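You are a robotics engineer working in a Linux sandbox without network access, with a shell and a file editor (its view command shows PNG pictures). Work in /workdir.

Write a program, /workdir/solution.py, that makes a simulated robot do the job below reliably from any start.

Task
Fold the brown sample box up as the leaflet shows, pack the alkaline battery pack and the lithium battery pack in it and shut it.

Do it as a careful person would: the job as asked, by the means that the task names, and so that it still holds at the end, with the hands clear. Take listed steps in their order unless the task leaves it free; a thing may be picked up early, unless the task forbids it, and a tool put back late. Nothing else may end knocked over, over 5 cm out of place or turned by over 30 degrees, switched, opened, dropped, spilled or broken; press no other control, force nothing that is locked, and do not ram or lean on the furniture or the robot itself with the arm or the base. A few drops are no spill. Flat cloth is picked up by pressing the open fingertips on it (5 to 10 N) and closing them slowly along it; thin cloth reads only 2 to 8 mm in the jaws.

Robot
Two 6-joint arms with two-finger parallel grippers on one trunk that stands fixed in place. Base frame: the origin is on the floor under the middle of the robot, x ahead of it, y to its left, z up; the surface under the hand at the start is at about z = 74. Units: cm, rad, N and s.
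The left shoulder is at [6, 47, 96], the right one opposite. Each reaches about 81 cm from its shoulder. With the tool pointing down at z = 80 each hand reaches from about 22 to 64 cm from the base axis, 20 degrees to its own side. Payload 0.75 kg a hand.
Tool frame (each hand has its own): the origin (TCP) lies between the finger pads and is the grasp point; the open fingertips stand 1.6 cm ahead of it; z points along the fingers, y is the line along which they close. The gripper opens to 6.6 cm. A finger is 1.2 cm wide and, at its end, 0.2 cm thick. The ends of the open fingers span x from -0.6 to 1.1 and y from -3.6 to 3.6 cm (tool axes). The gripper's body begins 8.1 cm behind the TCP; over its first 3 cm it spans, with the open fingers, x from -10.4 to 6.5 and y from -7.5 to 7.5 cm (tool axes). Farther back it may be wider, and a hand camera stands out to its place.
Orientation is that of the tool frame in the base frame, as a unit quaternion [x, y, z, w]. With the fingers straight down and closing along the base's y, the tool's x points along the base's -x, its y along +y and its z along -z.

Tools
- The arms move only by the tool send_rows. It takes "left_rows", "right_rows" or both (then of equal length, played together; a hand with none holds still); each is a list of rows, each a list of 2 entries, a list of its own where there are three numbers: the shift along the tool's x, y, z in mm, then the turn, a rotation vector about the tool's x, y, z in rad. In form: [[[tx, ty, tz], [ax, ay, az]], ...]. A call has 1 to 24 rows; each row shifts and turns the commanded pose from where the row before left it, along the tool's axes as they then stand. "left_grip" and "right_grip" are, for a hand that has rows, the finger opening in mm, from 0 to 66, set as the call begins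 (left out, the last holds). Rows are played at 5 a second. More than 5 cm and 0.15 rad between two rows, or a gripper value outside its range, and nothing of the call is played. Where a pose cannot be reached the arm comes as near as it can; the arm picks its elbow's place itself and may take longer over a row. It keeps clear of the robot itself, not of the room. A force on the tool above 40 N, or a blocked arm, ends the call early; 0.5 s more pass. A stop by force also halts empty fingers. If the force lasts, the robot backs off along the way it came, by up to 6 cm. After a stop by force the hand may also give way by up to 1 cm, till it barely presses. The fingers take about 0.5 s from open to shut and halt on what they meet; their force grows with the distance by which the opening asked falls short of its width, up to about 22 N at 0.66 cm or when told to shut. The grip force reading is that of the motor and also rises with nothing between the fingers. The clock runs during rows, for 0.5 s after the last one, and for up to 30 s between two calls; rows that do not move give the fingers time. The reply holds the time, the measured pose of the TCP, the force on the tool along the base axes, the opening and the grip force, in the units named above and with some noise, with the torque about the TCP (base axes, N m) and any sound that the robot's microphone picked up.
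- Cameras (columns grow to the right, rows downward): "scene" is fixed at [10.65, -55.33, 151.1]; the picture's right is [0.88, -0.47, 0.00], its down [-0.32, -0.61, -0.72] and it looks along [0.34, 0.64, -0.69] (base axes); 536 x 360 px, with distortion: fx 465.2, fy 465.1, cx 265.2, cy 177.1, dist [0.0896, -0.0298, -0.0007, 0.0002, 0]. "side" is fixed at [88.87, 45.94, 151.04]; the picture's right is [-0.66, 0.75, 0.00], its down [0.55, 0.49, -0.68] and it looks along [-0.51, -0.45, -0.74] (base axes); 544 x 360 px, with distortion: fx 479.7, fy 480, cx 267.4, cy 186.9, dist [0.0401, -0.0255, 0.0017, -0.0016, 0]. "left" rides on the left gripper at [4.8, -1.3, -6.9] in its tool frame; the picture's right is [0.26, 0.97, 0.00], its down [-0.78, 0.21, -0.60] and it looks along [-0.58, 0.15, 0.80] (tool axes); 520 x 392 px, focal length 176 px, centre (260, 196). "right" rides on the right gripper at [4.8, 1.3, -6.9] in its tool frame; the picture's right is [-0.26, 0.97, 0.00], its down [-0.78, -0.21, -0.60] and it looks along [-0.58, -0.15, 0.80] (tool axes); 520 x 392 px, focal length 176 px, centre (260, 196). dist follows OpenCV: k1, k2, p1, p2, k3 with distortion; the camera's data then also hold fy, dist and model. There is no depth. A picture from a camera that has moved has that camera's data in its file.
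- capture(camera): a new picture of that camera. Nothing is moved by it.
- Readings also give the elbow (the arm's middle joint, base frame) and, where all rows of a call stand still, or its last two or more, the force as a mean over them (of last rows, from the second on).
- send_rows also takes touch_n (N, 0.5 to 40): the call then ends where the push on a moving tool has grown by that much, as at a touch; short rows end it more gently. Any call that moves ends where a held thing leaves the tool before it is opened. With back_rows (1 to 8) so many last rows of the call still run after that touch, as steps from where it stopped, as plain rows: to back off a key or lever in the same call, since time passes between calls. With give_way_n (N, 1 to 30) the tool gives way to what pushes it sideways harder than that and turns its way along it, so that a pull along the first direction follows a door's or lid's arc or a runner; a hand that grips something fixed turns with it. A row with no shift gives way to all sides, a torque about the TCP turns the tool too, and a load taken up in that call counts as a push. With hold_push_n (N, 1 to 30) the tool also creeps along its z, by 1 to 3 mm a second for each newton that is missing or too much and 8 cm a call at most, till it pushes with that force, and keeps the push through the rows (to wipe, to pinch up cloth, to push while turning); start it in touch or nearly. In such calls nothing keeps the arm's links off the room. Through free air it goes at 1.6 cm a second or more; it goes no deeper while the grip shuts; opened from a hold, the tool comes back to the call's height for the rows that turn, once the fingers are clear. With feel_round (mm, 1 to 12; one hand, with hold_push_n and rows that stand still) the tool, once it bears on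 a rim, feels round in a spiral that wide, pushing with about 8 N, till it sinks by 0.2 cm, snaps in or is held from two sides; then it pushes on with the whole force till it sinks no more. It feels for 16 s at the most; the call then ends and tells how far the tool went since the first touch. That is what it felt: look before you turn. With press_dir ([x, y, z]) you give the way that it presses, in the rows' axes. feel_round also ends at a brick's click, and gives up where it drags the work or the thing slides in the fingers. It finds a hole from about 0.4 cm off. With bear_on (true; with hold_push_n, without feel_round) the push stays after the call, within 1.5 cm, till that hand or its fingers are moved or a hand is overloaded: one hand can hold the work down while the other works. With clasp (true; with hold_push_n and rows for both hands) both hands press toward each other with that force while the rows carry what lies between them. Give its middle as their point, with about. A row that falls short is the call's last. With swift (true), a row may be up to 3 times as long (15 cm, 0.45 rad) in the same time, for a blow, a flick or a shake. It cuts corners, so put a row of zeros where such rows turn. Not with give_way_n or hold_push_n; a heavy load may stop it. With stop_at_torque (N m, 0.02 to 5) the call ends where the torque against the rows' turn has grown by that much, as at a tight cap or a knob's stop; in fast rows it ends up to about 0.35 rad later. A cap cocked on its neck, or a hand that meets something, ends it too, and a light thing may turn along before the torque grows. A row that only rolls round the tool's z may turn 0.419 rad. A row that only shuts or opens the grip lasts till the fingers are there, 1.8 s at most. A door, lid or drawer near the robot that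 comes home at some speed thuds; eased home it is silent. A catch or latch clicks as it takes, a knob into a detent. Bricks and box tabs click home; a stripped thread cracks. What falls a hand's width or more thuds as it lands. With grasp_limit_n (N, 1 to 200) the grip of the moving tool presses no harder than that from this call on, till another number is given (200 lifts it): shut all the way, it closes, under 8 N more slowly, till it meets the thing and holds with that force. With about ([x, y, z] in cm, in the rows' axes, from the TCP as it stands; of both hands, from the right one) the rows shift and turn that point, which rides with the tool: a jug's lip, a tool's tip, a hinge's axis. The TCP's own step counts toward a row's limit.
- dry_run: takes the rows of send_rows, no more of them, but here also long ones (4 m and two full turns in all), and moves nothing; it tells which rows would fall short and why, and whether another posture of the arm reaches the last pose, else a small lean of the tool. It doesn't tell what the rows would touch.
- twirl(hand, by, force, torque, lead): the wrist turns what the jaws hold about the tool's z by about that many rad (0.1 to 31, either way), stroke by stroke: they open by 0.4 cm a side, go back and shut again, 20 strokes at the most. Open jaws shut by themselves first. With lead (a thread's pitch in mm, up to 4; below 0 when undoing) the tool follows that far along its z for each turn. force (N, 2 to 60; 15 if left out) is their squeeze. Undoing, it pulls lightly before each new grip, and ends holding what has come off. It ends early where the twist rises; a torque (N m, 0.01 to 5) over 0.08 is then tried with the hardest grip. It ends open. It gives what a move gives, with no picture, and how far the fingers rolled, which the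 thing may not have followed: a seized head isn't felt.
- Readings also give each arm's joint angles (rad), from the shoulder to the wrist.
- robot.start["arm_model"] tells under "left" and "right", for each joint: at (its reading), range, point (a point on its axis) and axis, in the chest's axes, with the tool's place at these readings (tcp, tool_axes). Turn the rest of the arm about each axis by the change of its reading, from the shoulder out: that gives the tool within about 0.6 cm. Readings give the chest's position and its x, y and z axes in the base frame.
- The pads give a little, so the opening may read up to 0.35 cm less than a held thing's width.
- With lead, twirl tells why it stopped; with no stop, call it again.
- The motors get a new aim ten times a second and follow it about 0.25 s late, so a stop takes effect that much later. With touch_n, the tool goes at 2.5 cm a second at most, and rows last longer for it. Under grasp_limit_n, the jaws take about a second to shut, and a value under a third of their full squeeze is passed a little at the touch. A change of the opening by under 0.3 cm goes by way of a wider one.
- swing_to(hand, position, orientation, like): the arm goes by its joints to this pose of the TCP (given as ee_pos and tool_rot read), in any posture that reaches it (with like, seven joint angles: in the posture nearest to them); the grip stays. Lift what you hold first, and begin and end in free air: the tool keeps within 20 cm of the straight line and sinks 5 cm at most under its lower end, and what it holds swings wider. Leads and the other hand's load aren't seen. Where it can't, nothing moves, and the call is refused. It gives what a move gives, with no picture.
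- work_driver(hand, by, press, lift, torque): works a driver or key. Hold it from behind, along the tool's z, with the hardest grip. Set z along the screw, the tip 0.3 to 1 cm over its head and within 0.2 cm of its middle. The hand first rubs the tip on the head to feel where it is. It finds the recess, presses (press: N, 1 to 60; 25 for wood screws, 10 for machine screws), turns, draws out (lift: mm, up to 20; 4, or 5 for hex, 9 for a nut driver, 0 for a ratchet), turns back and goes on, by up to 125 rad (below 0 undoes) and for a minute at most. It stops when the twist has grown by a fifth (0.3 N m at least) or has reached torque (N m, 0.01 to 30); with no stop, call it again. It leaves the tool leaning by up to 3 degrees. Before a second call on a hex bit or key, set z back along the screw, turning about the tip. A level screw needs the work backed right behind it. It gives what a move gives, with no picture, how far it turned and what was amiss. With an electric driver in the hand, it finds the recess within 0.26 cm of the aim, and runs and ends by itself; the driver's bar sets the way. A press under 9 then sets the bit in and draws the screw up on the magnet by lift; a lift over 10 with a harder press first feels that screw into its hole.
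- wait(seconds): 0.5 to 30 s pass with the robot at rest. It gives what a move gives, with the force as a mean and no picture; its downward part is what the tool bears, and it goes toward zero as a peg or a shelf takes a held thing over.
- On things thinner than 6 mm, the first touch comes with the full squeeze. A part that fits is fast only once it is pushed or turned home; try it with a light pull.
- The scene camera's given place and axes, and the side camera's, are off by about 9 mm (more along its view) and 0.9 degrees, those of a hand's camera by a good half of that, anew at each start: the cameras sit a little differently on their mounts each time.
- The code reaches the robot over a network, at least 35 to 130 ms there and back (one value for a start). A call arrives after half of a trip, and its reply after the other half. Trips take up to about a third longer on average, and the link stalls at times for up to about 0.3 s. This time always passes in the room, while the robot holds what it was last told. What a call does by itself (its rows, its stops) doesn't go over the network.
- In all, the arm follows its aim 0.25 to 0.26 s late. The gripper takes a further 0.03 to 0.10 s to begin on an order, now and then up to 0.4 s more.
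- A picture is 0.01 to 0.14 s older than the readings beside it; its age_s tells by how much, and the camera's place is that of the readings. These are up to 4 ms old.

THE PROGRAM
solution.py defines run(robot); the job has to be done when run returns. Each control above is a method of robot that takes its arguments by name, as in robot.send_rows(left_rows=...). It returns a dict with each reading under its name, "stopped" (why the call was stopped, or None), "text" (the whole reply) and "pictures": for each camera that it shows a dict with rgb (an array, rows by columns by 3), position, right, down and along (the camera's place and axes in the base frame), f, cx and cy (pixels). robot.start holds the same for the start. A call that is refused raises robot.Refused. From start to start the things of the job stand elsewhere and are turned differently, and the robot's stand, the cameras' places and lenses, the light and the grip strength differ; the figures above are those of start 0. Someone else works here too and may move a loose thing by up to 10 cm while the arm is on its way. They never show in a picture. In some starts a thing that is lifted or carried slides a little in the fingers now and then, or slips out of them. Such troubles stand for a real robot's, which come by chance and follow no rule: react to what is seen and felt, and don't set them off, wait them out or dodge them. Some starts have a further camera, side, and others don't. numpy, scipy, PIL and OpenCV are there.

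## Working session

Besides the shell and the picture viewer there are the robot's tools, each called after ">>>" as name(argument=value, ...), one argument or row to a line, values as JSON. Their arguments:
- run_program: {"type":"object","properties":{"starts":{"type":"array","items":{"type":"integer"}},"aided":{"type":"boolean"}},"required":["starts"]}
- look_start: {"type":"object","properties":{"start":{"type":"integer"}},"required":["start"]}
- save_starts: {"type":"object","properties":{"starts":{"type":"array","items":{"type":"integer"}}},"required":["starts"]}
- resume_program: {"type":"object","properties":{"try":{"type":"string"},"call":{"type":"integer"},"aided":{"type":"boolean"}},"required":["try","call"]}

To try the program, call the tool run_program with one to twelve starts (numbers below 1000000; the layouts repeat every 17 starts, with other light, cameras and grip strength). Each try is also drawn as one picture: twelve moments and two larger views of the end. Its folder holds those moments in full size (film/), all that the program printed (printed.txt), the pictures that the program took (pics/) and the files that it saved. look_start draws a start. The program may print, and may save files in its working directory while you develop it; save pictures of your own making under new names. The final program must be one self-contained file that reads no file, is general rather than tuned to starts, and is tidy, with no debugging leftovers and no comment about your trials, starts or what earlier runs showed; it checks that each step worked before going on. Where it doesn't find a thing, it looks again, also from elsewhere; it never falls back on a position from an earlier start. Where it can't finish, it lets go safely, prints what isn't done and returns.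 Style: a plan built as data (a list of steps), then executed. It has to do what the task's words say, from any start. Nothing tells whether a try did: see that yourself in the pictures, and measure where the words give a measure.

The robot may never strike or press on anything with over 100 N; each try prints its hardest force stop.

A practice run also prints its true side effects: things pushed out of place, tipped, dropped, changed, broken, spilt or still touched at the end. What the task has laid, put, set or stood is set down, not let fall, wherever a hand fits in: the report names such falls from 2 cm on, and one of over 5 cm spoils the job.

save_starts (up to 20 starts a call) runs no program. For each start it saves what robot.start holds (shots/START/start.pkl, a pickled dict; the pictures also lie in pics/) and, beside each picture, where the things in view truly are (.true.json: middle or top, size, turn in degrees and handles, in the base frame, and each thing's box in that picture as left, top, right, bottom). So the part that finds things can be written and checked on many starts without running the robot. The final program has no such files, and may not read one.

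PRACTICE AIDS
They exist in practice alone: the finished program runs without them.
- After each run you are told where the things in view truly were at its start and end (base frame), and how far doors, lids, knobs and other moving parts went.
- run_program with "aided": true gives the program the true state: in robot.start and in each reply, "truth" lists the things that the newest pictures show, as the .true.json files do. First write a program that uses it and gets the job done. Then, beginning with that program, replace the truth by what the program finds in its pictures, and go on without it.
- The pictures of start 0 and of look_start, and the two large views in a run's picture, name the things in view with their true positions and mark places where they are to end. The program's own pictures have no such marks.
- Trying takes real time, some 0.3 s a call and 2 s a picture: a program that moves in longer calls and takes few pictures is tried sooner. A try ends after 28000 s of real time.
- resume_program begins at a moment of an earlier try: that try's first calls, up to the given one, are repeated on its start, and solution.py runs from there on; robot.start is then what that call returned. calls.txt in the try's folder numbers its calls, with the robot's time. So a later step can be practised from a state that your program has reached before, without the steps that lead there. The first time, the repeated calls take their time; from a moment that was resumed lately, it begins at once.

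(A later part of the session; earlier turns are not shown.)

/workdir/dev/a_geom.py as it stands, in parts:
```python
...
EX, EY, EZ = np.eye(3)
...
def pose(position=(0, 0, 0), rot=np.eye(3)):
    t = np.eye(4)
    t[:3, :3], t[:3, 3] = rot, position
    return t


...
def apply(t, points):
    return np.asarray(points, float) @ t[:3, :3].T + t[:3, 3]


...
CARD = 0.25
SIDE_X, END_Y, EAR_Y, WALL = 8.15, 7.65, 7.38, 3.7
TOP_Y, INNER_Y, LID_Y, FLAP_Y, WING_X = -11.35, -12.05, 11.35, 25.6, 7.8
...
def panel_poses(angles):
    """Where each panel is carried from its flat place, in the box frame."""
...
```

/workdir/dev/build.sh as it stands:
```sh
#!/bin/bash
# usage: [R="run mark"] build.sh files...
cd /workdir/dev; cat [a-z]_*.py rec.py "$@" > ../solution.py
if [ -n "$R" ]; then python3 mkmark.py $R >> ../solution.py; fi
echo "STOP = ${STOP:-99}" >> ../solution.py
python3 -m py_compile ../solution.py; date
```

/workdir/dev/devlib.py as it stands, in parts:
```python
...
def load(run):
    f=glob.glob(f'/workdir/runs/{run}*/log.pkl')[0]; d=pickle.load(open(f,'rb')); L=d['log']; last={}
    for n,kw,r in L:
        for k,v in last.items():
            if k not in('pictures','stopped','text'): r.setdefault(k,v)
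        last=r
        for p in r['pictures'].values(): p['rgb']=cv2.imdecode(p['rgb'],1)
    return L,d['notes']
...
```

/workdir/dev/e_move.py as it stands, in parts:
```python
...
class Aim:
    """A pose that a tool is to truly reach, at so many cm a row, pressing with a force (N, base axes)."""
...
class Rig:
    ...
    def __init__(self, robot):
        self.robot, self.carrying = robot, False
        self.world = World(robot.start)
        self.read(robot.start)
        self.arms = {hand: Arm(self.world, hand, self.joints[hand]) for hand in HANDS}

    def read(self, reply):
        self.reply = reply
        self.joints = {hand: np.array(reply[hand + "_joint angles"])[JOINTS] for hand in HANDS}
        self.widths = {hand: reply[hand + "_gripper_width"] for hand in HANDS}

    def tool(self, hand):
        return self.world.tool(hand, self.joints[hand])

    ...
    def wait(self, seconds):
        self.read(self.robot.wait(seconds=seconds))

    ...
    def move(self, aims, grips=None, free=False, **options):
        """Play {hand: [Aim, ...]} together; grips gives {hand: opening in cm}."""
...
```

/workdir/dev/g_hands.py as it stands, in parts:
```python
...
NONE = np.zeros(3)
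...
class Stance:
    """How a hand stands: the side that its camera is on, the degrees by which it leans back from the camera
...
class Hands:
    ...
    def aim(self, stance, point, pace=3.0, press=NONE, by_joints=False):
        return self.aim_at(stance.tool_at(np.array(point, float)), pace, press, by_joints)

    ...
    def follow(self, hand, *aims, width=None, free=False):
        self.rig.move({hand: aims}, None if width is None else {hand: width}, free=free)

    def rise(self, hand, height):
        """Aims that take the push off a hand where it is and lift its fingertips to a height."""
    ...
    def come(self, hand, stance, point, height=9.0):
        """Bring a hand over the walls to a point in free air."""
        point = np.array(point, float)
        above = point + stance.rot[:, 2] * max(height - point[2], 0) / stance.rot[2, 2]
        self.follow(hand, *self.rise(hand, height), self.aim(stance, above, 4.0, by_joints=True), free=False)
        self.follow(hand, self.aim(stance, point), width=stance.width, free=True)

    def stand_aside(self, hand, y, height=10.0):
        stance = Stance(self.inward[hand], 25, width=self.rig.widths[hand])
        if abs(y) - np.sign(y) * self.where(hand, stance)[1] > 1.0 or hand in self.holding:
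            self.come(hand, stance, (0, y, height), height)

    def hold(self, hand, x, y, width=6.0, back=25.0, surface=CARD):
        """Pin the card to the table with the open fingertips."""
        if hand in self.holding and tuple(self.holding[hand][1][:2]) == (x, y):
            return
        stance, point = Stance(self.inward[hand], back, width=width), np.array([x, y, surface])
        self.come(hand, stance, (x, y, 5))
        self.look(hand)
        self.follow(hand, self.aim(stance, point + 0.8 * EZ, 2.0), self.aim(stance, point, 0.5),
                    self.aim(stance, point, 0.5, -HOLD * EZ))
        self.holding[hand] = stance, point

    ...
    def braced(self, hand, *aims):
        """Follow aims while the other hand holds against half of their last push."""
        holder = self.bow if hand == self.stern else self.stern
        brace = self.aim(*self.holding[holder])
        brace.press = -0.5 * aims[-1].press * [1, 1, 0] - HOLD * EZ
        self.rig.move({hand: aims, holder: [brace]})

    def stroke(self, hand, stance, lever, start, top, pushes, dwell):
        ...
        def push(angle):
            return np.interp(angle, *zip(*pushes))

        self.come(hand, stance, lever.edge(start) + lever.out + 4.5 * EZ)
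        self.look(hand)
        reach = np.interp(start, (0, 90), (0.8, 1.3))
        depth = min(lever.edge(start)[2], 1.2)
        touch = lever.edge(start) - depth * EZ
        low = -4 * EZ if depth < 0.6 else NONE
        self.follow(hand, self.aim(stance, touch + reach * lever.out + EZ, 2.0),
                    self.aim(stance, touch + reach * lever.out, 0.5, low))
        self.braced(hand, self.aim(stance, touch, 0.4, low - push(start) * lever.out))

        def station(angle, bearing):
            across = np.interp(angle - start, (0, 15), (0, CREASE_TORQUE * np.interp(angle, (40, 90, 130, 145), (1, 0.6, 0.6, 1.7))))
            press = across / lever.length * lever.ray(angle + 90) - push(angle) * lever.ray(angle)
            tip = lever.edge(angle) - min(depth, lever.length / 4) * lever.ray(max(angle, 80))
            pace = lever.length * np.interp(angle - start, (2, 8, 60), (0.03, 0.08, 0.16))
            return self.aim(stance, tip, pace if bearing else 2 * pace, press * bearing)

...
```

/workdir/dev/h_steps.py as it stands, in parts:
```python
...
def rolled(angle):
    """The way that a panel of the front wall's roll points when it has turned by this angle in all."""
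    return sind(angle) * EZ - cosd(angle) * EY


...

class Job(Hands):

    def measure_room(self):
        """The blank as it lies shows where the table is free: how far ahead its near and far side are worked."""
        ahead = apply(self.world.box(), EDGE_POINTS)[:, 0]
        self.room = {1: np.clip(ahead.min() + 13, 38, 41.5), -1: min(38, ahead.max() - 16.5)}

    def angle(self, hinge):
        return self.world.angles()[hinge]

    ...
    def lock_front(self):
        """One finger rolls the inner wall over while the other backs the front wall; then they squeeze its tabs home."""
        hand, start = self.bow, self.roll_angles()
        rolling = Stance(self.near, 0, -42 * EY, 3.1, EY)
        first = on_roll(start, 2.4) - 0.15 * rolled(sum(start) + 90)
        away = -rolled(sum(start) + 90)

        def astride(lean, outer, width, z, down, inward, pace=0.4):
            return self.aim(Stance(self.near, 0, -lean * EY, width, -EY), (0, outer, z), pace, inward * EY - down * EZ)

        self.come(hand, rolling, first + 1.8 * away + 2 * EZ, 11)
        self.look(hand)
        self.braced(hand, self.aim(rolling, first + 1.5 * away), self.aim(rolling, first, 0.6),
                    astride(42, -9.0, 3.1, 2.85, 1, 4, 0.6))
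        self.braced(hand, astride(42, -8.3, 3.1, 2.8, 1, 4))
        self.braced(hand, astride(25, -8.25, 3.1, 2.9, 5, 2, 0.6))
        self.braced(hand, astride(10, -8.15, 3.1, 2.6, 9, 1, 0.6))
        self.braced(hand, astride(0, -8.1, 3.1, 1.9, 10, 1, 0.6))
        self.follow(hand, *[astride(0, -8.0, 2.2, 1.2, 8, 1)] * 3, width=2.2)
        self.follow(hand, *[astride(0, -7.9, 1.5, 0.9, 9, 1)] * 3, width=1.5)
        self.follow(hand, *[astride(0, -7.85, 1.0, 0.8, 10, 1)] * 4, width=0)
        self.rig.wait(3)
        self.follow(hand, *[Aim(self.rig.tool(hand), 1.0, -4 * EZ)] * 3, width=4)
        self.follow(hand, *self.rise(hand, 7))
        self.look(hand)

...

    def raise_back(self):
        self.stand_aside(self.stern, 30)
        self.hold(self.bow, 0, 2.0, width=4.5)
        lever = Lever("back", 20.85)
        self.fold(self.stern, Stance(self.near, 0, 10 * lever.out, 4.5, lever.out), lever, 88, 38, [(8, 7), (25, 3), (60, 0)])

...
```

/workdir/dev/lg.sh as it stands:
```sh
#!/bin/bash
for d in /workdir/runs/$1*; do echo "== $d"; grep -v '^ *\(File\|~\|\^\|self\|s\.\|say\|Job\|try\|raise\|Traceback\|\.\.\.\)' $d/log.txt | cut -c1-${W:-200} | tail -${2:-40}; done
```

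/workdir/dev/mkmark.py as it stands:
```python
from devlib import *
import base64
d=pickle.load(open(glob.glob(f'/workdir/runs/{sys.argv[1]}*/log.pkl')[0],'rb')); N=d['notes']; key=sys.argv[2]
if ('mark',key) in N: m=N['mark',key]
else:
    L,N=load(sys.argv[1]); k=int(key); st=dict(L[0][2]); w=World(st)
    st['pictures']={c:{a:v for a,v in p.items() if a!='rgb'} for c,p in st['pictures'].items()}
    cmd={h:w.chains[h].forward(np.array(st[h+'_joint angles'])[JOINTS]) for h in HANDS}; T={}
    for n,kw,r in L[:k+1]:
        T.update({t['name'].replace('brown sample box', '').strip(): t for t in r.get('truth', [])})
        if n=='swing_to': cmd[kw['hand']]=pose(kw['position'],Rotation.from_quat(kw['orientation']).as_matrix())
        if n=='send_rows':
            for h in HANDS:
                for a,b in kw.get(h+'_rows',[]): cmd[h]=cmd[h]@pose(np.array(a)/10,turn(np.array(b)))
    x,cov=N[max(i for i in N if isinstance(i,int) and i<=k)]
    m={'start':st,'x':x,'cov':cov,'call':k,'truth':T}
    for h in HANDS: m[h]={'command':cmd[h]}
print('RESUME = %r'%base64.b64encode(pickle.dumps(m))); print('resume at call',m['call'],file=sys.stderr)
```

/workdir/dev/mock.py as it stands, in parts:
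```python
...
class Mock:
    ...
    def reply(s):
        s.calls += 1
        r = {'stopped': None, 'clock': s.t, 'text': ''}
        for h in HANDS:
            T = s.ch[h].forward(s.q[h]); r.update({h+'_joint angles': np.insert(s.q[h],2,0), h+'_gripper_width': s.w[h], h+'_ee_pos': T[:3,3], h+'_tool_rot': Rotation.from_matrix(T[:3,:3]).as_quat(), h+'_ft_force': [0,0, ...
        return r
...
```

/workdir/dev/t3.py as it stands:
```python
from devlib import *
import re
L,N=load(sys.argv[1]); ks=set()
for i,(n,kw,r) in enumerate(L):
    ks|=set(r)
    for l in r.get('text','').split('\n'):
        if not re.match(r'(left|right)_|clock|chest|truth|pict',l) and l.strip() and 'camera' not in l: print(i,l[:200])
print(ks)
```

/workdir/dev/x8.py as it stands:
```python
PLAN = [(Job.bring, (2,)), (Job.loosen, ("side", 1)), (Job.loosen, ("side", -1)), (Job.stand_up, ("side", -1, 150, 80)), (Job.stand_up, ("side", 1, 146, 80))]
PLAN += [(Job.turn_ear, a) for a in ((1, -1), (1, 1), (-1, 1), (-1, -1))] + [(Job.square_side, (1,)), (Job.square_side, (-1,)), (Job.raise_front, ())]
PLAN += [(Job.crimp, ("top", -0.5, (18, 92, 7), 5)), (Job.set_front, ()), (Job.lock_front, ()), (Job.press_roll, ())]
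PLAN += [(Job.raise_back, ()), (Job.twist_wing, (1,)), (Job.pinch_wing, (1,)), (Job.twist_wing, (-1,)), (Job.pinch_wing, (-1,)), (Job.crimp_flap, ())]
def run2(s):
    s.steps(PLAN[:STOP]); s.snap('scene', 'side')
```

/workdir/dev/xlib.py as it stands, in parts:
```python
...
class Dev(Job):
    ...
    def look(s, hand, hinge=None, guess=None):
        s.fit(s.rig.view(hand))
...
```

>>> resume_program(
  try="037_start6",
  call=200,
  aided=true,
)

```text
start 6: the program ran to its end; ended at 523 s after 28 calls; force stops 0; side effects: sample box is still touched; picture: runs/039_start6/film.png
truly, at the start (base frame, cm): brown sample box middle [43.4, -2.2, 74.1], turned -176.0 degrees; alkaline battery pack middle [34.4, 30.0, 74.9], turned 106.0 degrees; brown sample box inside top [43.4, -2.4, 74.3], turned -176.0 degrees; lithium battery pack middle [49.7, 22.7, 74.9], turned 64.0 degrees; brown sample box right side middle [33.4, -2.9, 74.1], turned to 0.0 degrees (shut 90.0, open 0.0); brown sample box right front ear middle [32.7, 6.6, 74.1], turned to 0.0 degrees (shut 90.0, open 0.0); brown sample box right back ear middle [34.1, -12.3, 74.1], turned to 0.0 degrees (shut 90.0, open 0.0); brown sample box front wall middle [42.7, 7.3, 74.1], turned to -0.0 degrees (shut 90.0, open 0.0); brown sample box back wall middle [44.1, -11.7, 74.1], turned to -0.0 degrees (shut 90.0, open 0.0); brown sample box wall top middle [42.6, 9.5, 74.1], turned to 0.0 degrees (shut 90.0, open 0.0); brown sample box inner wall middle [42.4, 11.6, 74.1], turned to 0.0 degrees (shut 90.0, open 0.0); brown sample box left side middle [53.4, -1.5, 74.1], turned to 0.0 degrees (shut 90.0, open 0.0); brown sample box right lid wing middle [35.7, -21.6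, 74.1], turned to 0.0 degrees (shut 90.0, open 0.0); yellow t-shirt middle [61.5, 42.0, 75.1], its own corners (two of the hem, then the upper outer ends) [[73.5, 44.4, 75.3], [73.3, 37.8, 74.9], [64.7, 35.0, 74.9], [64.8, 49.2, 75.1]], the middle of its top edge [74.0, 42.2, 74.8], 27% lying open; brown sample box lid middle [44.8, -20.7, 74.1], turned to -0.0 degrees (shut 90.0, open 0.0); brown sample box left front ear middle [52.7, 8.1, 74.1], turned to 0.0 degrees (shut 90.0, open 0.0)
truly, at the end (base frame, cm): brown sample box middle [37.1, -1.2, 74.1], turned -179.0 degrees; alkaline battery pack middle [34.4, 30.0, 74.9], turned 106.0 degrees; brown sample box inside top [37.1, -1.4, 74.3], turned -179.0 degrees; lithium battery pack middle [49.7, 22.7, 74.9], turned 64.0 degrees; brown sample box back wall middle [37.2, -10.7, 74.2], turned to 0.2 degrees (shut 90.0, open 0.0); brown sample box wall top middle [37.0, 6.2, 77.9], turned to 89.3 degrees (shut 90.0, open 0.0); brown sample box right back ear middle [31.2, -8.6, 75.9], turned to 90.5 degrees (shut 90.0, open 0.0); brown sample box left back ear middle [43.3, -8.6, 76.0], turned to 85.0 degrees (shut 90.0, open 0.0); brown sample box inner wall middle [37.0, 5.8, 76.0], turned to 89.6 degrees (shut 90.0, open 0.0); brown sample box front wall middle [36.9, 6.5, 76.0], turned to 89.2 degrees (shut 90.0, open 0.0); brown sample box left front ear middle [42.9, 6.2, 76.0], turned to 89.4 degrees (shut 90.0, open 0.0); brown sample box right front ear middle [31.1, 6.0, 75.9], turned to 89.5 degrees (shut 90.0, open 0.0); brown sample box right side middle [29.0, -1.3, 76.0], turned to 92.0 degrees (shut 90.0, open 0.0); brown sample box left side middle [45.3, -1.1, 76.0], turned to 88.8 degrees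 (shut 90.0, open 0.0); brown sample box lid middle [37.4, -19.7, 74.2], turned to -0.2 degrees (shut 90.0, open 0.0); brown sample box right lid wing middle [28.3, -20.1, 74.2], turned to 0.9 degrees (shut 90.0, open 0.0)
truly, parts that move: brown sample box right side turns from 90 (shut) to 0 (open) degrees: 0 at the start, 0 to 92.2 on the way, 92 at the end; brown sample box right front ear turns from 90 (shut) to 0 (open) degrees: 0 at the start, 0 to 92.3 on the way, 89.5 at the end; brown sample box right back ear turns from 90 (shut) to 0 (open) degrees: 0 at the start, 0 to 90.5 on the way, 90.5 at the end; brown sample box front wall turns from 90 (shut) to 0 (open) degrees: -0 at the start, -0 to 90.4 on the way, 89.2 at the end; brown sample box back wall turns from 90 (shut) to 0 (open) degrees: -0 at the start, -0 to 0.3 on the way, 0.2 at the end; brown sample box wall top turns from 90 (shut) to 0 (open) degrees: 0 at the start, 0 to 98.3 on the way, 89.3 at the end; brown sample box inner wall turns from 90 (shut) to 0 (open) degrees: 0 at the start, 0 to 109.2 on the way, 89.6 at the end; brown sample box left side turns from 90 (shut) to 0 (open) degrees: 0 at the start, 0 to 92.2 on the way, 88.8 at the end
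```

```bash
cd /workdir/dev; W=220 ./lg.sh 039 400 | grep -v '^   look' | grep 'TAB\|!!\|Fail'
```

```text
   TAB  #208 t476 [88.1, 98.3, 51.5] sum 237.9 end y -5.047 z 0.509 pz 74.1 w 3.13 g 0.7 tip [ 0.38 -6.62  1.08] F [ 6.07 -8.6   5.9 ] 
   TAB 2.2 #209 t477 [88.2, 97.5, 58.4] sum 244.1 end y -5.401 z 0.317 pz 74.1 w 2.31 g 7.5 tip [ 0.36 -6.55  0.86] F [ 9.05 -9.55  8.69] 
   TAB 1.5 #210 t479 [88.8, 79.4, 85.7] sum 253.9 end y -5.983 z 0.297 pz 74.1 w 1.73 g 16.3 tip [ 0.34 -6.79  0.92] F [-5.84 10.29  0.7 ] 
   TAB 0 #211 t481 [89.9, 71.0, 109.2] sum 270.1 end y -7.002 z 0.234 pz 74.1 w 0.85 g 14.7 tip [ 0.34 -7.14  0.9 ] F [-8.05 15.93 -2.89] 
   TAB  #212 t482 [89.8, 74.7, 105.7] sum 270.2 end y -7.002 z 0.192 pz 74.1 w 0.85 g 14.9 tip [ 0.34 -7.14  0.87] F [ 6.24 -4.5  16.6 ] 
   TAB f14 #213 t484 [89.6, 77.6, 102.9] sum 270.1 end y -7.000 z 0.160 pz 74.1 w 0.85 g 16.1 tip [ 0.35 -7.15  0.82] F [ 6.99 -7.61 15.9 ] 
   TAB f9 #214 t485 [89.5, 79.7, 100.8] sum 270.0 end y -6.995 z 0.136 pz 74.1 w 0.85 g 15.7 tip [ 0.33 -7.12  0.77] F [ 6.21 -6.4  15.7 ] 
  !! 215 heard: click, click
   TAB f5 #215 t487 [89.5, 80.3, 100.3] sum 270.1 end y -7.000 z 0.129 pz 74.1 w 0.85 g 15.9 tip [ 0.33 -7.12  0.77] F [ 6.23 -5.2  15.9 ] 
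   TAB f2 #216 t489 [89.5, 80.3, 100.3] sum 270.1 end y -7.000 z 0.129 pz 74.1 w 0.85 g 15.1 tip [ 0.35 -7.16  0.77] F [ 6.14 -4.4  16.  ] 
   TAB  #217 t490 [89.6, 80.3, 100.3] sum 270.2 end y -7.000 z 0.128 pz 74.2 w 0.85 g 15.9 tip [ 0.33 -7.13  0.74] F [-5.22  5.38 -7.2 ] 
   TAB  #218 t492 [89.3, 80.1, 98.6] sum 268.0 end y -6.874 z 0.136 pz 74.2 w 2.96 g 0.1 tip [ 0.28 -7.09  0.95] F [-2.25  3.14 -6.7 ] 
   TAB  #219 t494 [89.3, 80.1, 98.6] sum 268.0 end y -6.874 z 0.136 pz 74.2 w 2.96 g 0.1 tip [ 0.35 -7.17  5.41] F [ 0.4  -0.01 -6.1 ] 
   TAB  #220 t494 [89.3, 80.1, 98.6] sum 268.0 end y -6.874 z 0.136 pz 74.2 w 0.0 g 26.1 tip [ 0.07 -6.87  5.23] F [ 4.29 -6.97  2.7 ] 
   TAB p0 #221 t495 [89.3, 80.1, 98.6] sum 268.0 end y -6.874 z 0.136 pz 74.1 w 0.0 g 25.9 tip [ 0.13 -7.01  4.19] F [ 0.28 -1.21  8.2 ] 
   TAB p8 #222 t496 [89.8, 80.2, 98.5] sum 268.5 end y -6.874 z 0.128 pz 74.1 w 0.0 g 25.9 tip [ 0.16 -6.97  4.17] F [  8.15 -10.03  13.09] 
   TAB p14 #223 t497 [90.2, 80.8, 98.0] sum 269.0 end y -6.879 z 0.115 pz 74.1 w 0.0 g 25.8 tip [ 0.12 -6.95  4.16] F [ 6.87 -8.71 18.4 ] 
   TAB p20 #224 t498 [90.4, 83.6, 95.1] sum 269.1 end y -6.868 z 0.079 pz 74.1 w 0.0 g 26.2 tip [ 0.1  -6.93  4.16] F [ 6.1 -7.3 22.9] 
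   TAB p26 #225 t499 [90.1, 87.7, 91.2] sum 269.0 end y -6.877 z 0.032 pz 74.1 w 0.0 g 26.1 tip [ 0.1  -6.93  4.16] F [ 0.53  1.09 26.8 ] 
   TAB  #226 t502 [89.2, 89.3, 89.6] sum 268.1 end y -6.875 z 0.025 pz 74.2 w 0.0 g 25.5 tip [ 0.06 -6.93  6.58] F [ 0.39 -0.41 -5.3 ] 
   TAB  #228 t523 [89.2, 89.3, 89.6] sum 268.1 end y -6.875 z 0.025 pz 74.2 w 0.0 g 25.5 tip [-0.22 -6.95  7.4 ] F [-1.55  4.12 -2.6 ] 
```

```bash
cd /workdir/dev; python3 t3.py 039; python3 - <<'E'
from devlib import *
import json
L,N=load('039')
for n,kw,r in L:
    if 'heard' in r['text']: print({k:v for k,v in r.items() if k not in('truth','text','pictures','arm_model') and 'left' not in k and 'right' not in k})
for i in range(17):
    T={}
    for f in glob.glob(f'/workdir/shots/{i}/pics/*.true.json'):
        J=json.load(open(f)); J=J if isinstance(J,list) else J['things']; T.update({t['name']:t for t in J})
    print(i,[(n[:9],t['centre'][:2],t.get('yaw')) for n,t in T.items() if 'centre' in t and 'now' not in t])
E
cat mock.py m1.py clear.py
```

```text
0 taken
1 left joints allow a turn about the tool's z of: [2.618, -3.316]
2 left joints allow a turn about the tool's z of: [2.618, -3.316]
3 taken
4 left joints allow a turn about the tool's z of: [2.618, -3.491]
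4 right joints allow a turn about the tool's z of: [1.745, -4.363]
5 left joints allow a turn about the tool's z of: [2.618, -3.316]
5 right joints allow a turn about the tool's z of: [1.745, -4.363]
6 left joints allow a turn about the tool's z of: [3.491, -2.618]
6 right joints allow a turn about the tool's z of: [1.745, -4.363]
7 left joints allow a turn about the tool's z of: [3.84, -2.094]
7 right joints allow a turn about the tool's z of: [1.745, -4.363]
8 left joints allow a turn about the tool's z of: [4.014, -2.094]
8 right joints allow a turn about the tool's z of: [1.745, -4.363]
9 left joints allow a turn about the tool's z of: [4.014, -2.094]
10 left joints allow a turn about the tool's z of: [4.014, -2.094]
11 left joints allow a turn about the tool's z of: [4.014, -2.094]
12 left joints allow a turn about the tool's z of: [4.014, -2.094]
13 left joints allow a turn about the tool's z of: [4.014, -2.094]
14 left joints allow a turn about the tool's z of: [4.014, -2.094]
15 left joints allow a turn about the tool's z of: [4.014, -2.094]
15 heard: click, click
16 left joints allow a turn about the tool's z of: [4.014, -2.094]
17 left joints allow a turn about the tool's z of: [4.014, -2.094]
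18 left joints allow a turn about the tool's z of: [4.014, -2.094]
19 left joints allow a turn about the tool's z of: [4.014, -2.094]
20 left joints allow a turn about the tool's z of: [4.014, -2.094]
21 left joints allow a turn about the tool's z of: [4.014, -2.094]
22 left joints allow a turn about the tool's z of: [4.014, -2.094]
23 left joints allow a turn about the tool's z of: [4.014, -2.094]
24 left joints allow a turn about the tool's z of: [4.014, -2.094]
25 left joints allow a turn about the tool's z of: [4.014, -2.094]
26 left joints allow a turn about the tool's z of: [4.014, -2.094]
27 taken
{'right_tool_rot', 'left_grasp_force', 'text', 'right_joint angles', 'left_mean force', 'truth', "left joints allow a turn about the tool's z of", 'left_tool_rot', 'right_mean force', 'chest axes', "right joints allow a turn about the tool's z of", 'pictures', 'right_gripper_width', 'left_joint angles', 'left_ft_force', 'chest position', 'left_gripper_width', 'left_ee_pos', 'taken', 'clock', 'arm_model', 'right_elbow', 'left_elbow', 'heard', 'right_ft_torque', 'right_grasp_force', 'right_ee_pos', 'left_ft_torque', 'stopped', 'right_ft_force'}
{'stopped': None, 'clock': 487.1, 'chest position': [-0.04, -0.01, 96.0], 'chest axes': [[1.0, 0.0, 0.0003], [0.0, 1.0, -0.0001], [-0.0003, 0.0001, 1.0]], 'heard': 'click, click', 'taken': ''}
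0 [('brown sam', [48.7, -0.5], -163.0), ('alkaline ', [38.2, 23.4], -89.0), ('lithium b', [55.3, 24.2], -143.0), ('yellow t-', [66.5, 47.0], None)]
1 [('brown sam', [39.4, -12.5], 158.0), ('alkaline ', [33.2, 9.8], 153.0), ('lithium b', [45.1, 14.9], -114.0), ('box leafl', [69.4, -13.0], -85.0)]
2 [('brown sam', [42.9, -11.7], 178.0), ('alkaline ', [36.4, 9.3], -173.0), ('lithium b', [54.0, 10.8], 22.0)]
3 [('brown sam', [41.1, -12.2], 157.0), ('alkaline ', [34.0, 19.9], 176.0), ('lithium b', [51.3, 19.6], 74.0)]
4 [('brown sam', [44.8, -20.5], 179.0), ('alkaline ', [38.7, 22.7], -105.0), ('lithium b', [35.2, 10.5], 166.0)]
5 [('brown sam', [33.8, -14.9], 1.0), ('alkaline ', [31.4, 23.9], -98.0), ('lithium b', [45.2, 20.2], -84.0)]
6 [('brown sam', [43.4, -2.2], -176.0), ('alkaline ', [34.4, 30.0], 106.0), ('lithium b', [49.7, 22.7], 64.0), ('yellow t-', [61.5, 42.0], None)]
7 [('brown sam', [43.5, -12.3], 151.0), ('alkaline ', [50.0, 11.5], 168.0), ('lithium b', [53.3, 21.8], -24.0)]
8 [('brown sam', [40.2, -19.1], -177.0), ('alkaline ', [34.1, 10.8], 12.0), ('lithium b', [58.9, 8.6], -165.0), ('box leafl', [69.9, -24.6], -88.0)]
9 [('brown sam', [43.9, -8.9], 159.0), ('alkaline ', [45.5, 14.5], -46.0), ('lithium b', [58.8, 21.2], 162.0)]
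10 [('brown sam', [47.3, -8.8], 168.0), ('alkaline ', [44.7, 17.7], 105.0), ('lithium b', [58.3, 11.1], -176.0)]
11 [('brown sam', [41.4, -7.9], 146.0), ('alkaline ', [35.6, 21.5], 10.0), ('lithium b', [47.3, 12.8], -179.0)]
12 [('brown sam', [42.1, -7.4], 150.0), ('alkaline ', [33.9, 17.1], 36.0), ('lithium b', [49.0, 21.0], 166.0)]
13 [('brown sam', [46.1, -11.6], -177.0), ('alkaline ', [32.9, 20.4], -158.0), ('lithium b', [49.7, 18.4], 37.0)]
14 [('brown sam', [43.9, -6.1], -163.0), ('alkaline ', [42.9, 31.2], -132.0), ('lithium b', [38.2, 16.3], -77.0), ('yellow t-', [66.5, 41.9], None)]
15 [('brown sam', [38.3, -17.6], 148.0), ('alkaline ', [33.0, 15.2], 9.0), ('lithium b', [49.3, 1.0], 5.0)]
16 [('brown sam', [29.9, -16.1], -156.0), ('alkaline ', [30.7, 16.3], 172.0), ('lithium b', [50.9, 7.9], 136.0), ('box leafl', [59.5, -20.6], -91.0)]
from clear import *
import json
def truth(s):
    T={}
    for f in glob.glob(f'/workdir/shots/{s}/pics/*.true.json'):
        T.update({t['name']:t for t in json.load(open(f))['things']})
    return T
class Mock:
    class Refused(Exception): pass
    def __init__(s, n):
        s.start = pickle.load(open(f'/workdir/shots/{n}/start.pkl','rb')); s.ch = {h: Chain(s.start,h) for h in HANDS}
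        s.q = {h: np.array(s.start[h+'_joint angles'])[JOINTS] for h in HANDS}; s.cmd = {h: s.ch[h].forward(s.q[h]) for h in HANDS}
        s.w = {h: 6.6 for h in HANDS}; s.t = 0; s.job = None; s.worst = {}; s.calls = 0; s.frames=[]
    def reply(s):
        s.calls += 1
        r = {'stopped': None, 'clock': s.t, 'text': ''}
        for h in HANDS:
            T = s.ch[h].forward(s.q[h]); r.update({h+'_joint angles': np.insert(s.q[h],2,0), h+'_gripper_width': s.w[h], h+'_ee_pos': T[:3,3], h+'_tool_rot': Rotation.from_matrix(T[:3,:3]).as_quat(), h+'_ft_force': [0,0,0], h+'_grasp_force': 0})
        return r
    def note(s, k, v, info):
        if k not in s.worst or v < s.worst[k][0]: s.worst[k] = (round(float(v),1), str(info), s.calls)
    def check(s):
        if s.job is None: return
        w = s.job.world; B = inverse(w.box()); S = {}
        for h in HANDS:
            T, P, _ = s.ch[h].links(s.q[h]); S[h] = spheres(h, B@T, s.w[h], apply(B,P))
            s.note(h[0]+'reach', 60.6-np.linalg.norm(P[4]-P[1]), ''); s.note(h[0]+'lim', np.degrees(np.minimum(s.q[h]-s.ch[h].low, s.ch[h].high-s.q[h]).min()), np.degrees(s.q[h]).round())
            s.note(h[0]+'wrist', np.degrees(abs(s.q[h][4])), '')
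        for h in HANDS:
            P = apply(w.box(), S[h][0]); s.note(h[0]+'plate', (np.hypot(np.maximum(P[:,0]-17.6,0), np.maximum(P[:,2]-83.5,0))-S[h][1]).min(), '')
        s.note('hands', *between(S['left'], S['right'])); C = cloud(w.angles())
        for h in HANDS: s.note(h[0]+'box', *to_box(S[h], C, ('tip','f1','f2')))
    def send_rows(s, left_rows=None, right_rows=None, left_grip=None, right_grip=None, **o):
        for h, g in (('left', left_grip), ('right', right_grip)):
            if g is not None: assert 0 <= g <= 66, g; s.w[h] = g/10
        n = len(left_rows or right_rows); assert n <= 24
        for i in range(n):
            for h, rows in (('left', left_rows), ('right', right_rows)):
                if rows:
                    a, b = map(np.array, rows[i]); assert np.linalg.norm(a) <= 50 and np.linalg.norm(b) <= .15
                    s.cmd[h] = s.cmd[h]@pose(a/10, turn(b)); s.q[h], m = s.ch[h].solve(s.cmd[h], s.q[h])
            s.t += .2
            if i % 2 or i == n-1: s.check()
        s.t += .6; return s.reply()
    def swing_to(s, hand, position, orientation, like):
        s.cmd[hand] = pose(position, Rotation.from_quat(orientation).as_matrix()); s.q[hand] = s.ch[hand].solve(s.cmd[hand], np.array(like)[JOINTS])[0]; s.t += 2; return s.reply()
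    def wait(s, seconds): s.t += seconds; return s.reply()
Arm.lead = lambda self, q, way, press: 0*q
import devlib; devlib.say = lambda *a: None
say = lambda *a: None
class MJob(Job):
    class r:
        state=lambda: ''
    def snap(self, *a): pass
    def look(self, hand, hinge=None, guess=None):
        self.rig.robot.t += .3
        if hinge: self.world.expect(hinge, guess, 1)
def report(m, name):
    print(name, 't=%.0f'%m.t, ' '.join('%s:%s%s'%(k,v[0],'('+v[1]+'#%d)'%v[2] if v[1] and v[0]<lim else '') for k,v in m.worst.items() for lim in [{'reach':3,'lim':12,'wrist':15,'box':1.5,'ands':2.5,'plate':2}[k[1:]]] if v[0]<lim or k=='hands')); m.worst = {}
from mock import *
exec(open(os.environ.get('X','x8.py')).read())
for n in map(int,sys.argv[1].split(',')):
    m=Mock(n); rig=Rig(m); t=truth(n)['brown sample box']; rig.world.place_box(*t['centre'][:2],np.radians(t['yaw'])); j=MJob(rig)
    m.job=j; j.measure_room(); print(j.room)
    for f,a in PLAN[:int(sys.argv[2]) if len(sys.argv)>2 else 99]:
        try: f(j,*a)
        except Failed as e: print(e)
        if f.__name__=='lock_front':
            for h in ROLL+(('side',1),('side',-1)): rig.world.expect(h,90,1)
        report(m,f'{n} '+f.__name__+str(a))
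from devlib import *
def spheres(hand, T, w, joints=None):
    s = 1 if hand == 'right' else -1
    S = []
    for k in (1, -1):
        S += [(0.25, k*(w/2+.1), 1.2, .5), (0.2, k*(w/2+.55), -.3, 1.0), (0, k*(w/2+1), -2.5, 1.6), (0, k*(w/2+1.4), -5, 2.2)]
    S += [(0, y, -10, 2.6) for y in (-5.2, -2.6, 0, 2.6, 5.2)] + [(-5, 0, -11, 2.6), (-8.1, 0, -10, 2.6), (4.6, 1.3*s, -8.7, 2.5), (0, 0, -13.5, 3.5), (0, 0, -17, 3.3), (0,0,-20.5,3.2)]
    S = np.array(S); P = apply(T, S[:, :3]); r = S[:, 3]
    if joints is not None:
        f = np.linspace(joints[4], joints[2], 7)[1:]; P = np.vstack([P, f]); r = np.r_[r, [3.2]*6]
    return P, r
LAB = ['tip','f1','f2','f3']*2 + ['rail']*5 + ['br1','br2','cam','body','body','wrist'] + ['arm']*6
def between(a, b):
    d = np.linalg.norm(a[0][:, None] - b[0], axis=2) - a[1][:, None] - b[1]
    i, j = np.unravel_index(d.argmin(), d.shape); return d.min(), LAB[i] + '-' + LAB[j]
gy, gx = np.nonzero(LABELS[::10, ::10] >= 0); FLAT = np.c_[gx/2-14, gy/2-18, gx*0+.125]; FLATL = LABELS[::10, ::10][gy, gx]
def cloud(angles, root='floor'):
    P = panel_poses(angles); back = inverse(P[root]); out = FLAT.copy()
    for i, n in enumerate(NAMES): out[FLATL == i] = apply(back @ P[n], FLAT[FLATL == i])
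    return out
def to_box(a, C, skip=('tip', 'f1')):
    keep = np.array([l not in skip for l in LAB[:len(a[1])]]); P, r = a[0][keep], a[1][keep]
    d = np.linalg.norm(P[:, None] - C, axis=2) - r[:, None] - .125; i, j = np.unravel_index(d.argmin(), d.shape)
    t = P[:, 2] - r; L = np.array(LAB[:len(a[1])])[keep]
    return (d.min(), L[i] + '-' + str(NAMES[FLATL[j]])) if d.min() < t.min() else (t.min(), L[t.argmin()] + '-table')
```

```bash
cd /workdir/dev; cp h_steps.py old/h_steps_039.py; python3 - <<'E'
s=open('h_steps.py').read()
a=s.index("        self.follow(hand, *[astride(0, -8.0, 2.2"); b=s.index("    def raise_back")
s=s[:a]+'''        self.follow(hand, *[astride(0, -7.6, 2.2, 1.2, 6, 0)] * 4, width=2.2)
        for _ in range(3):
            for width in (1.5, 0):
                self.follow(hand, *[astride(0, -7.6, width, 1.0, 6, 0)] * 4, width=width)
            self.follow(hand, astride(0, -7.3, 0, 0.9, 16, 0))
            self.rig.wait(5)
            if self.rig.clicks:
                break
        self.follow(hand, Aim(self.rig.tool(hand), 1.0), Aim(pose(0.3 * EZ) @ self.rig.tool(hand), 1.0))
        self.follow(hand, *[Aim(self.rig.tool(hand))] * 3, width=3.0)
        self.press_roll()

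    def press_roll(self):
        stance = Stance(EY, width=3.0)
        self.come(self.bow, stance, (0, -7.0, 5.5), 6)
        self.look(self.bow)
        self.follow(self.bow, self.aim(stance, (0, -7.0, 4.2), 1.0), self.aim(stance, (0, -7.0, 4.1), 0.5, -25 * EZ))
        self.rig.wait(2)
        self.follow(self.bow, *self.rise(self.bow, 9))
        self.look(self.bow)

'''+s[b:]
s=s.replace("[(8, 7), (25, 3), (60, 0)])","[(8, 8), (25, 3), (60, 0)])")
s=s.replace('''class Job(Hands):
''','''def on_lid(back, lid, along, flap=0.0, down=0.0):
    """A point on the lid's outer face, so far from its hinge, or from there so far down the flap."""
    poses = panel_poses({"back": back, "lid": lid, "flap": flap})
    return apply(poses["flap" if down else "lid"], (0, LID_Y + along + down, 0))


class Job(Hands):
''')
s+='''
    def lower_lid(self):
        """Push the lid over till its wings are between the sides."""
        hand, stance = self.stern, Stance(-EY, 55, width=4.0)
        self.hold(self.bow, 0, -7.3, width=4.0, back=40, surface=WALL + CARD)
        self.stand_aside(hand, 30, 22)
        self.look(hand)
        back, lid = self.angle("back"), self.angle("lid")

        def push(back, lid, pace, force):
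            return self.aim(stance, on_lid(back, lid, 11.0), pace, force * rolled(90 - back - lid))

        self.follow(hand, self.aim(stance, on_lid(back, lid, 11.0) + 4 * EY, by_joints=True), width=4.0, free=True)
        self.braced(hand, push(back, lid, 1.5, 0), *[push(a, lid, 2.0, 2) for a in np.linspace(back, 90, 5)[1:]],
                    *[push(90, a, 2.0, 3) for a in np.linspace(lid, 38, 4)[1:]])
        for angle in (46, 54, 70):
            self.braced(hand, push(90, angle, 0.7, 3))

    def tuck_flap(self):
        """Cradle the lid's front edge, push the flap in against the other hand and lead it down behind the front wall."""
        hand, backing = self.bow, Stance(-EY, 35, width=4.0)
        stance = Stance(self.near, 0, -28 * EY, 3.4, -EY)

        def cradle(lid, flap, force, pace=0.5, shift=NONE):
            return self.aim(stance, on_lid(90, lid, FLAP_Y - LID_Y, flap, 2.0) + shift, pace, force * EY)

        self.follow(hand, self.aim(*self.holding.pop(hand), 1.0), self.aim(Stance(EY, 40, width=4.0), (0, -11, 6), 1.5))
        self.follow(hand, self.aim(stance, (0, -11, 10), by_joints=True), width=3.4, free=True)
        self.look(hand)
        flap = self.angle("flap")
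        self.follow(hand, cradle(70, flap, 0, 2.0, 1.5 * EZ - EY), cradle(72, flap, 0))
        self.follow(self.stern, *self.rise(self.stern, 11), self.aim(backing, (0, 11, 8)), self.aim(backing, (0, 9.5, 2.8)),
                    self.aim(backing, (0, END_Y + CARD, 2.8), 0.6))
        back_up = self.aim(backing, (0, END_Y + CARD, 2.8), 0.6, -9 * EY)
        self.rig.move({hand: [cradle(73, 85, 6), cradle(75, 112, 10)], self.stern: [back_up]})
        self.look(hand)
        self.follow(hand, cradle(81, 108, 10))
        self.look(hand)
        home = Stance(self.near, 0, -28 * EY, 3.4, EY)
        back_up.press *= 0.3
        self.rig.move({hand: [self.aim(home, on_lid(90, 81, 12.7), 0.5), self.aim(home, on_lid(90, 90, 12.7), 0.5, -12 * EZ)],
                       self.stern: [back_up]})
        self.rig.wait(5)
        self.rig.move({hand: self.rise(hand, 10), self.stern: [self.aim(backing, (0, 11, 4), 1.0), self.aim(backing, (0, 14, 10))]})
        self.look(hand)
'''
open('h_steps.py','w').write(s)
s=open('g_hands.py').read()
s=s.replace("self.come(hand, stance, (x, y, 5))","self.come(hand, stance, (x, y, max(5, surface + 2.5)))")
s=s.replace("low = -4 * EZ if depth < 0.6 else NONE","low = -10 * EZ if depth < 0.6 else NONE")
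s=s.replace("low - push(start) * lever.out","0.7 * low - push(start) * lever.out")
open('g_hands.py','w').write(s)
s=open('e_move.py').read()
s=s.replace("self.robot, self.carrying = robot, False","self.robot, self.carrying, self.clicks = robot, False, 0")
s=s.replace("        self.reply = reply\n","        self.reply = reply\n        self.clicks += str(reply.get(\"heard\")).count(\"click\")\n")
open('e_move.py','w').write(s)
s=open('x8.py').read()
s=s.replace(", (Job.press_roll, ())]","]").replace("(Job.crimp_flap, ())]","(Job.crimp_flap, ()), (Job.lower_lid, ()), (Job.tuck_flap, ())]")
open('x8.py','w').write(s)
E
sed -i "s/        if f.__name__=='lock_front':/        if f.__name__=='lower_lid': rig.world.expect('back',90,1); rig.world.expect('lid',70,1)\n        if f.__name__=='lock_front':/" m1.py; python3 m1.py 6 | tail -11
```

```text
6 crimp('top', -0.5, (18, 92, 7), 5) t=415 hands:4.3 lbox:0.0(f3-inner#148) rbox:0.9(f3-('ear', -1, 1)#139)
6 set_front() t=415 
6 lock_front() t=473 hands:4.1 lbox:-1.3(f3-inner#166) rbox:1.1(f3-('ear', -1, 1)#150)
6 raise_back() t=503 hands:6.8 rbox:1.3(f3-('ear', -1, 1)#177)
6 twist_wing(1,) t=527 hands:13.7 lbox:0.8(f3-('side', -1)#189) rbox:-0.0(f3-flap#194)
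6 pinch_wing(1,) t=542 hands:13.1 rbox:-1.4(f3-flap#201)
6 twist_wing(-1,) t=566 hands:12.8 lbox:0.8(f3-('side', 1)#204) rbox:0.2(f3-flap#209)
6 pinch_wing(-1,) t=579 hands:11.4 rbox:-1.1(f3-flap#216)
6 crimp_flap() t=598 hands:5.8 rbox:-2.0(f3-flap#226)
6 lower_lid() t=621 hands:5.2 rbox:-2.2(br2-flap#233)
6 tuck_flap() t=646 hands:1.9(tip-tip#240) lbox:-0.1(f3-lid#245)
```

```bash
cd /workdir/dev; sed -i 's/return self.aim(stance, on_lid(back, lid, 11.0), pace, force \* rolled(90 - back - lid))/return self.aim(stance, on_lid(back, lid, 11.5 - lid \/ 25), pace, force * rolled(90 - back - lid))/' h_steps.py; python3 - <<'E'
from devlib import *
for t in (48,90,135,180): print(t, rolled(90-t), panel_poses({'back':t})['lid'][:3,2])
E
```

```text
48 [ 0.   -0.74  0.67] [ 0.   -0.74  0.67]
90 [ 0. -1.  0.] [ 0. -1.  0.]
135 [-0.   -0.71 -0.71] [ 0.   -0.71 -0.71]
180 [-0. -0. -1.] [ 0. -0. -1.]
```

```bash
cd /workdir/dev; R="037 14" ./build.sh xlib.py x8.py
```

```text
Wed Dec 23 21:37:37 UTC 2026resume at call 200
```

>>> resume_program(
  try="037_start6",
  call=200,
  aided=true,
)

```text
start 6: the program ran to its end; ended at 559 s after 51 calls; force stops 1, the hardest at 40 N; side effects: sample box is still touched; picture: runs/040_start6/film.png
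truly, at the start (base frame, cm): brown sample box middle [43.4, -2.2, 74.1], turned -176.0 degrees; alkaline battery pack middle [34.4, 30.0, 74.9], turned 106.0 degrees; brown sample box inside top [43.4, -2.4, 74.3], turned -176.0 degrees; lithium battery pack middle [49.7, 22.7, 74.9], turned 64.0 degrees; brown sample box right side middle [33.4, -2.9, 74.1], turned to 0.0 degrees (shut 90.0, open 0.0); brown sample box right front ear middle [32.7, 6.6, 74.1], turned to 0.0 degrees (shut 90.0, open 0.0); brown sample box right back ear middle [34.1, -12.3, 74.1], turned to 0.0 degrees (shut 90.0, open 0.0); brown sample box front wall middle [42.7, 7.3, 74.1], turned to -0.0 degrees (shut 90.0, open 0.0); brown sample box back wall middle [44.1, -11.7, 74.1], turned to -0.0 degrees (shut 90.0, open 0.0); brown sample box wall top middle [42.6, 9.5, 74.1], turned to 0.0 degrees (shut 90.0, open 0.0); brown sample box inner wall middle [42.4, 11.6, 74.1], turned to 0.0 degrees (shut 90.0, open 0.0); brown sample box left side middle [53.4, -1.5, 74.1], turned to 0.0 degrees (shut 90.0, open 0.0); brown sample box right lid wing middle [35.7, -21.6, 74.1], turned to 0.0 degrees (shut 90.0, open 0.0); yellow t-shirt middle [61.5, 42.0, 75.1], its own corners (two of the hem, then the upper outer ends) [[73.5, 44.4, 75.3], [73.3, 37.8, 74.9], [64.7, 35.0, 74.9], [64.8, 49.2, 75.1]], the middle of its top edge [74.0, 42.2, 74.8], 27% lying open; brown sample box lid middle [44.8, -20.7, 74.1], turned to -0.0 degrees (shut 90.0, open 0.0); brown sample box left front ear middle [52.7, 8.1, 74.1], turned to 0.0 degrees (shut 90.0, open 0.0)
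truly, at the end (base frame, cm): brown sample box middle [37.0, -1.0, 74.1], turned -179.0 degrees; alkaline battery pack middle [34.4, 30.0, 74.9], turned 106.0 degrees; brown sample box inside top [37.0, -1.1, 74.3], turned -179.0 degrees; lithium battery pack middle [49.7, 22.7, 74.9], turned 64.0 degrees; brown sample box lid flap middle [37.3, -28.0, 74.2], turned to 1.2 degrees (shut 90.0, open 0.0); brown sample box inner wall middle [36.9, 6.0, 76.0], turned to 87.1 degrees (shut 90.0, open 0.0); brown sample box left side middle [45.1, -0.8, 76.0], turned to 89.0 degrees (shut 90.0, open 0.0); brown sample box right side middle [28.9, -1.1, 76.0], turned to 91.9 degrees (shut 90.0, open 0.0); brown sample box back wall middle [37.1, -10.5, 74.2], turned to 0.3 degrees (shut 90.0, open 0.0); brown sample box right back ear middle [31.1, -8.3, 75.9], turned to 90.4 degrees (shut 90.0, open 0.0); brown sample box left back ear middle [43.1, -8.4, 76.0], turned to 84.9 degrees (shut 90.0, open 0.0); brown sample box wall top middle [36.9, 6.4, 77.8], turned to 91.8 degrees (shut 90.0, open 0.0); brown sample box lid middle [37.2, -19.5, 74.2], turned to -0.3 degrees (shut 90.0, open 0.0); brown sample box front wall middle [36.8, 6.7, 76.0], turned to 89.2 degrees (shut 90.0, open 0.0); brown sample box left front ear middle [42.8, 6.5, 76.0], turned to 89.4 degrees (shut 90.0, open 0.0); brown sample box right front ear middle [31.0, 6.3, 75.9], turned to 89.5 degrees (shut 90.0, open 0.0)
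truly, parts that move: brown sample box right side turns from 90 (shut) to 0 (open) degrees: 0 at the start, 0 to 92.2 on the way, 91.9 at the end; brown sample box right front ear turns from 90 (shut) to 0 (open) degrees: 0 at the start, 0 to 92.3 on the way, 89.5 at the end; brown sample box right back ear turns from 90 (shut) to 0 (open) degrees: 0 at the start, 0 to 90.5 on the way, 90.4 at the end; brown sample box front wall turns from 90 (shut) to 0 (open) degrees: -0 at the start, -0 to 89.9 on the way, 89.2 at the end; brown sample box back wall turns from 90 (shut) to 0 (open) degrees: -0 at the start, -0 to 0.7 on the way, 0.3 at the end; brown sample box wall top turns from 90 (shut) to 0 (open) degrees: 0 at the start, 0 to 98.6 on the way, 91.8 at the end; brown sample box inner wall turns from 90 (shut) to 0 (open) degrees: 0 at the start, 0 to 109.6 on the way, 87.1 at the end; brown sample box left side turns from 90 (shut) to 0 (open) degrees: 0 at the start, 0 to 92.2 on the way, 89 at the end
on the tool passed its limit at 40 N (the readings are from after the stop); the commanded pose is now the measured one
```

```bash
cd /workdir/dev; W=200 ./lg.sh 040 400 | grep -v '^   look\|joints allow' | sed 's/ lbe=[0-9]* lfe=[0-9]*//; s/ rbe=[0-9]* rfe=[0-9]*//'
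```

```text
== /workdir/runs/040_start6
STEP 14 lock_front ()
  l -0.0 -7.8 3.9 e -0.0 0.3 0.2 F 6 -8 5 #204 t470 37.1 -1.1 -179 | fw=72 iw=3 ls=82 rs=92 wt=77
  l -0.0 -7.1 3.8 e 0.0 0.2 0.2 F 5 -9 6 #205 t471 37.1 -1.1 -179 | fw=81 iw=3 ls=82 rs=92 wt=72
  l -0.0 -6.8 3.6 e 0.0 0.1 -0.1 F 5 -8 6 #206 t473 37.1 -1.1 -179 | fw=84 iw=7 ls=87 rs=92 wt=88
  l -0.0 -6.6 2.9 e -0.1 -0.1 0.1 F 7 -9 14 #207 t475 37.1 -1.1 -179 | fw=88 iw=18 ls=92 rs=92 wt=97
  l -0.0 -6.5 1.9 e 0.4 0.0 -0.7 F 6 -9 7 #208 t476 37.1 -1.1 -179 | fw=88 iw=51 ls=92 rs=92 wt=99
  l -0.0 -6.5 1.2 e 0.4 -0.0 -0.3 F 10 -11 11 #209 t477 37.0 -1.1 -179 | fw=88 iw=58 ls=92 rs=92 wt=98
  l -0.0 -6.8 1.0 e 0.4 0.1 -0.1 F -4 7 -0 #210 t479 37.1 -1.1 -179 | fw=89 iw=82 ls=88 rs=92 wt=81
  l -0.0 -7.6 1.0 e 0.4 0.5 -0.1 F -9 17 -2 #211 t481 37.1 -1.1 -179 | fw=90 iw=110 ls=88 rs=92 wt=71
  l -0.0 -7.3 0.9 e 0.3 0.1 -0.0 F 8 -6 19 #212 t482 37.1 -1.1 -179 | fw=90 iw=104 ls=88 rs=92 wt=76
  !! 213 heard: click, click
  l 0.3 -7.2 1.1 e -0.0 0.0 -0.2 F -0 1 -6 #214 t489 37.1 -1.1 -179 | fw=90 iw=100 ls=88 rs=92 wt=80
  l 0.3 -7.1 0.9 e -0.1 0.1 0.2 F 1 -1 -5 #215 t490 37.1 -1.1 -179 | fw=89 iw=99 ls=88 rs=92 wt=80
  l 0.0 -7.0 4.1 e -0.1 -0.1 0.0 F -3 3 28 #219 t498 37.1 -1.1 -179 | fw=90 iw=88 ls=89 rs=92 wt=91
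  l -0.1 -7.1 9.1 e 0.1 -0.1 -0.4 F -0 0 -5 #221 t503 37.0 -1.1 -179 | fw=89 iw=87 ls=89 rs=92 wt=92
MARK 15 #222 t503 37.0 -1.1 -179 | fw=89 iw=87 ls=89 rs=92 wt=92
STEP 15 raise_back ()
  l 0.0 2.0 0.6 e -0.0 0.1 0.0 F -0 -0 18 #228 t513 37.0 -1.2 -179 | fw=89 iw=87 ls=89 rs=92 wt=92
  r 0.0 27.1 0.4 e 0.2 0.2 0.1 F 1 4 23 #232 t521 37.0 -1.2 -179 | fw=89 iw=87 ls=89 rs=92 wt=92
  r 0.0 26.3 0.4 e 0.2 -0.1 0.1 F 10 12 13 #233 t522 37.0 -1.2 -179 | fw=89 iw=87 ls=89 rs=92 wt=92
  r 0.0 6.2 21.2 e 0.0 -0.1 -0.1 F 10 10 -4 #234 t527 37.0 -1.1 -179 | fw=89 iw=87 ls=89 rs=92 wt=92
  r 0.0 25.5 14.1 e -0.1 0.1 -0.3 F 0 -0 -6 #236 t535 37.0 -1.1 -179 | fw=89 iw=87 ls=89 rs=92 wt=92
  r 0.0 27.1 0.4 e 0.3 0.1 0.1 F 3 2 22 #241 t539 37.0 -1.1 -179 | fw=89 iw=87 ls=89 rs=92 wt=92
  r 0.0 26.3 0.4 e 0.2 0.3 0.1 F 13 19 20 #242 t540 37.0 -1.1 -179 | fw=89 iw=87 ls=89 rs=92 wt=92
  r 0.0 4.4 21.1 e 0.1 0.1 0.0 F 10 10 -4 #243 t545 37.0 -1.0 -179 | fw=89 iw=87 ls=89 rs=92 wt=92
  r 0.0 25.2 14.6 e 0.0 0.2 -0.3 F 1 -1 -6 #245 t553 37.0 -1.0 -179 | fw=89 iw=87 ls=89 rs=92 wt=92
  r 0.0 27.1 0.4 e 0.3 0.1 0.1 F 1 2 27 #250 t558 37.0 -1.0 -179 | fw=89 iw=87 ls=89 rs=92 wt=92
  !! 251 stops so far: 1, the hardest at 40 N
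  !! 251 stopped in row 3 (right hand): the force on the tool passed its limit at 40 N (the readings are from after the
    rows = rows[self.play(hands, rows[:24], options):]
<run_path>.Failed: a move was stopped: stopped in row 3 (right hand): the force on the tool passed its limit at 40 N (the readings are from after the stop); the commanded pose is now the measured one
```

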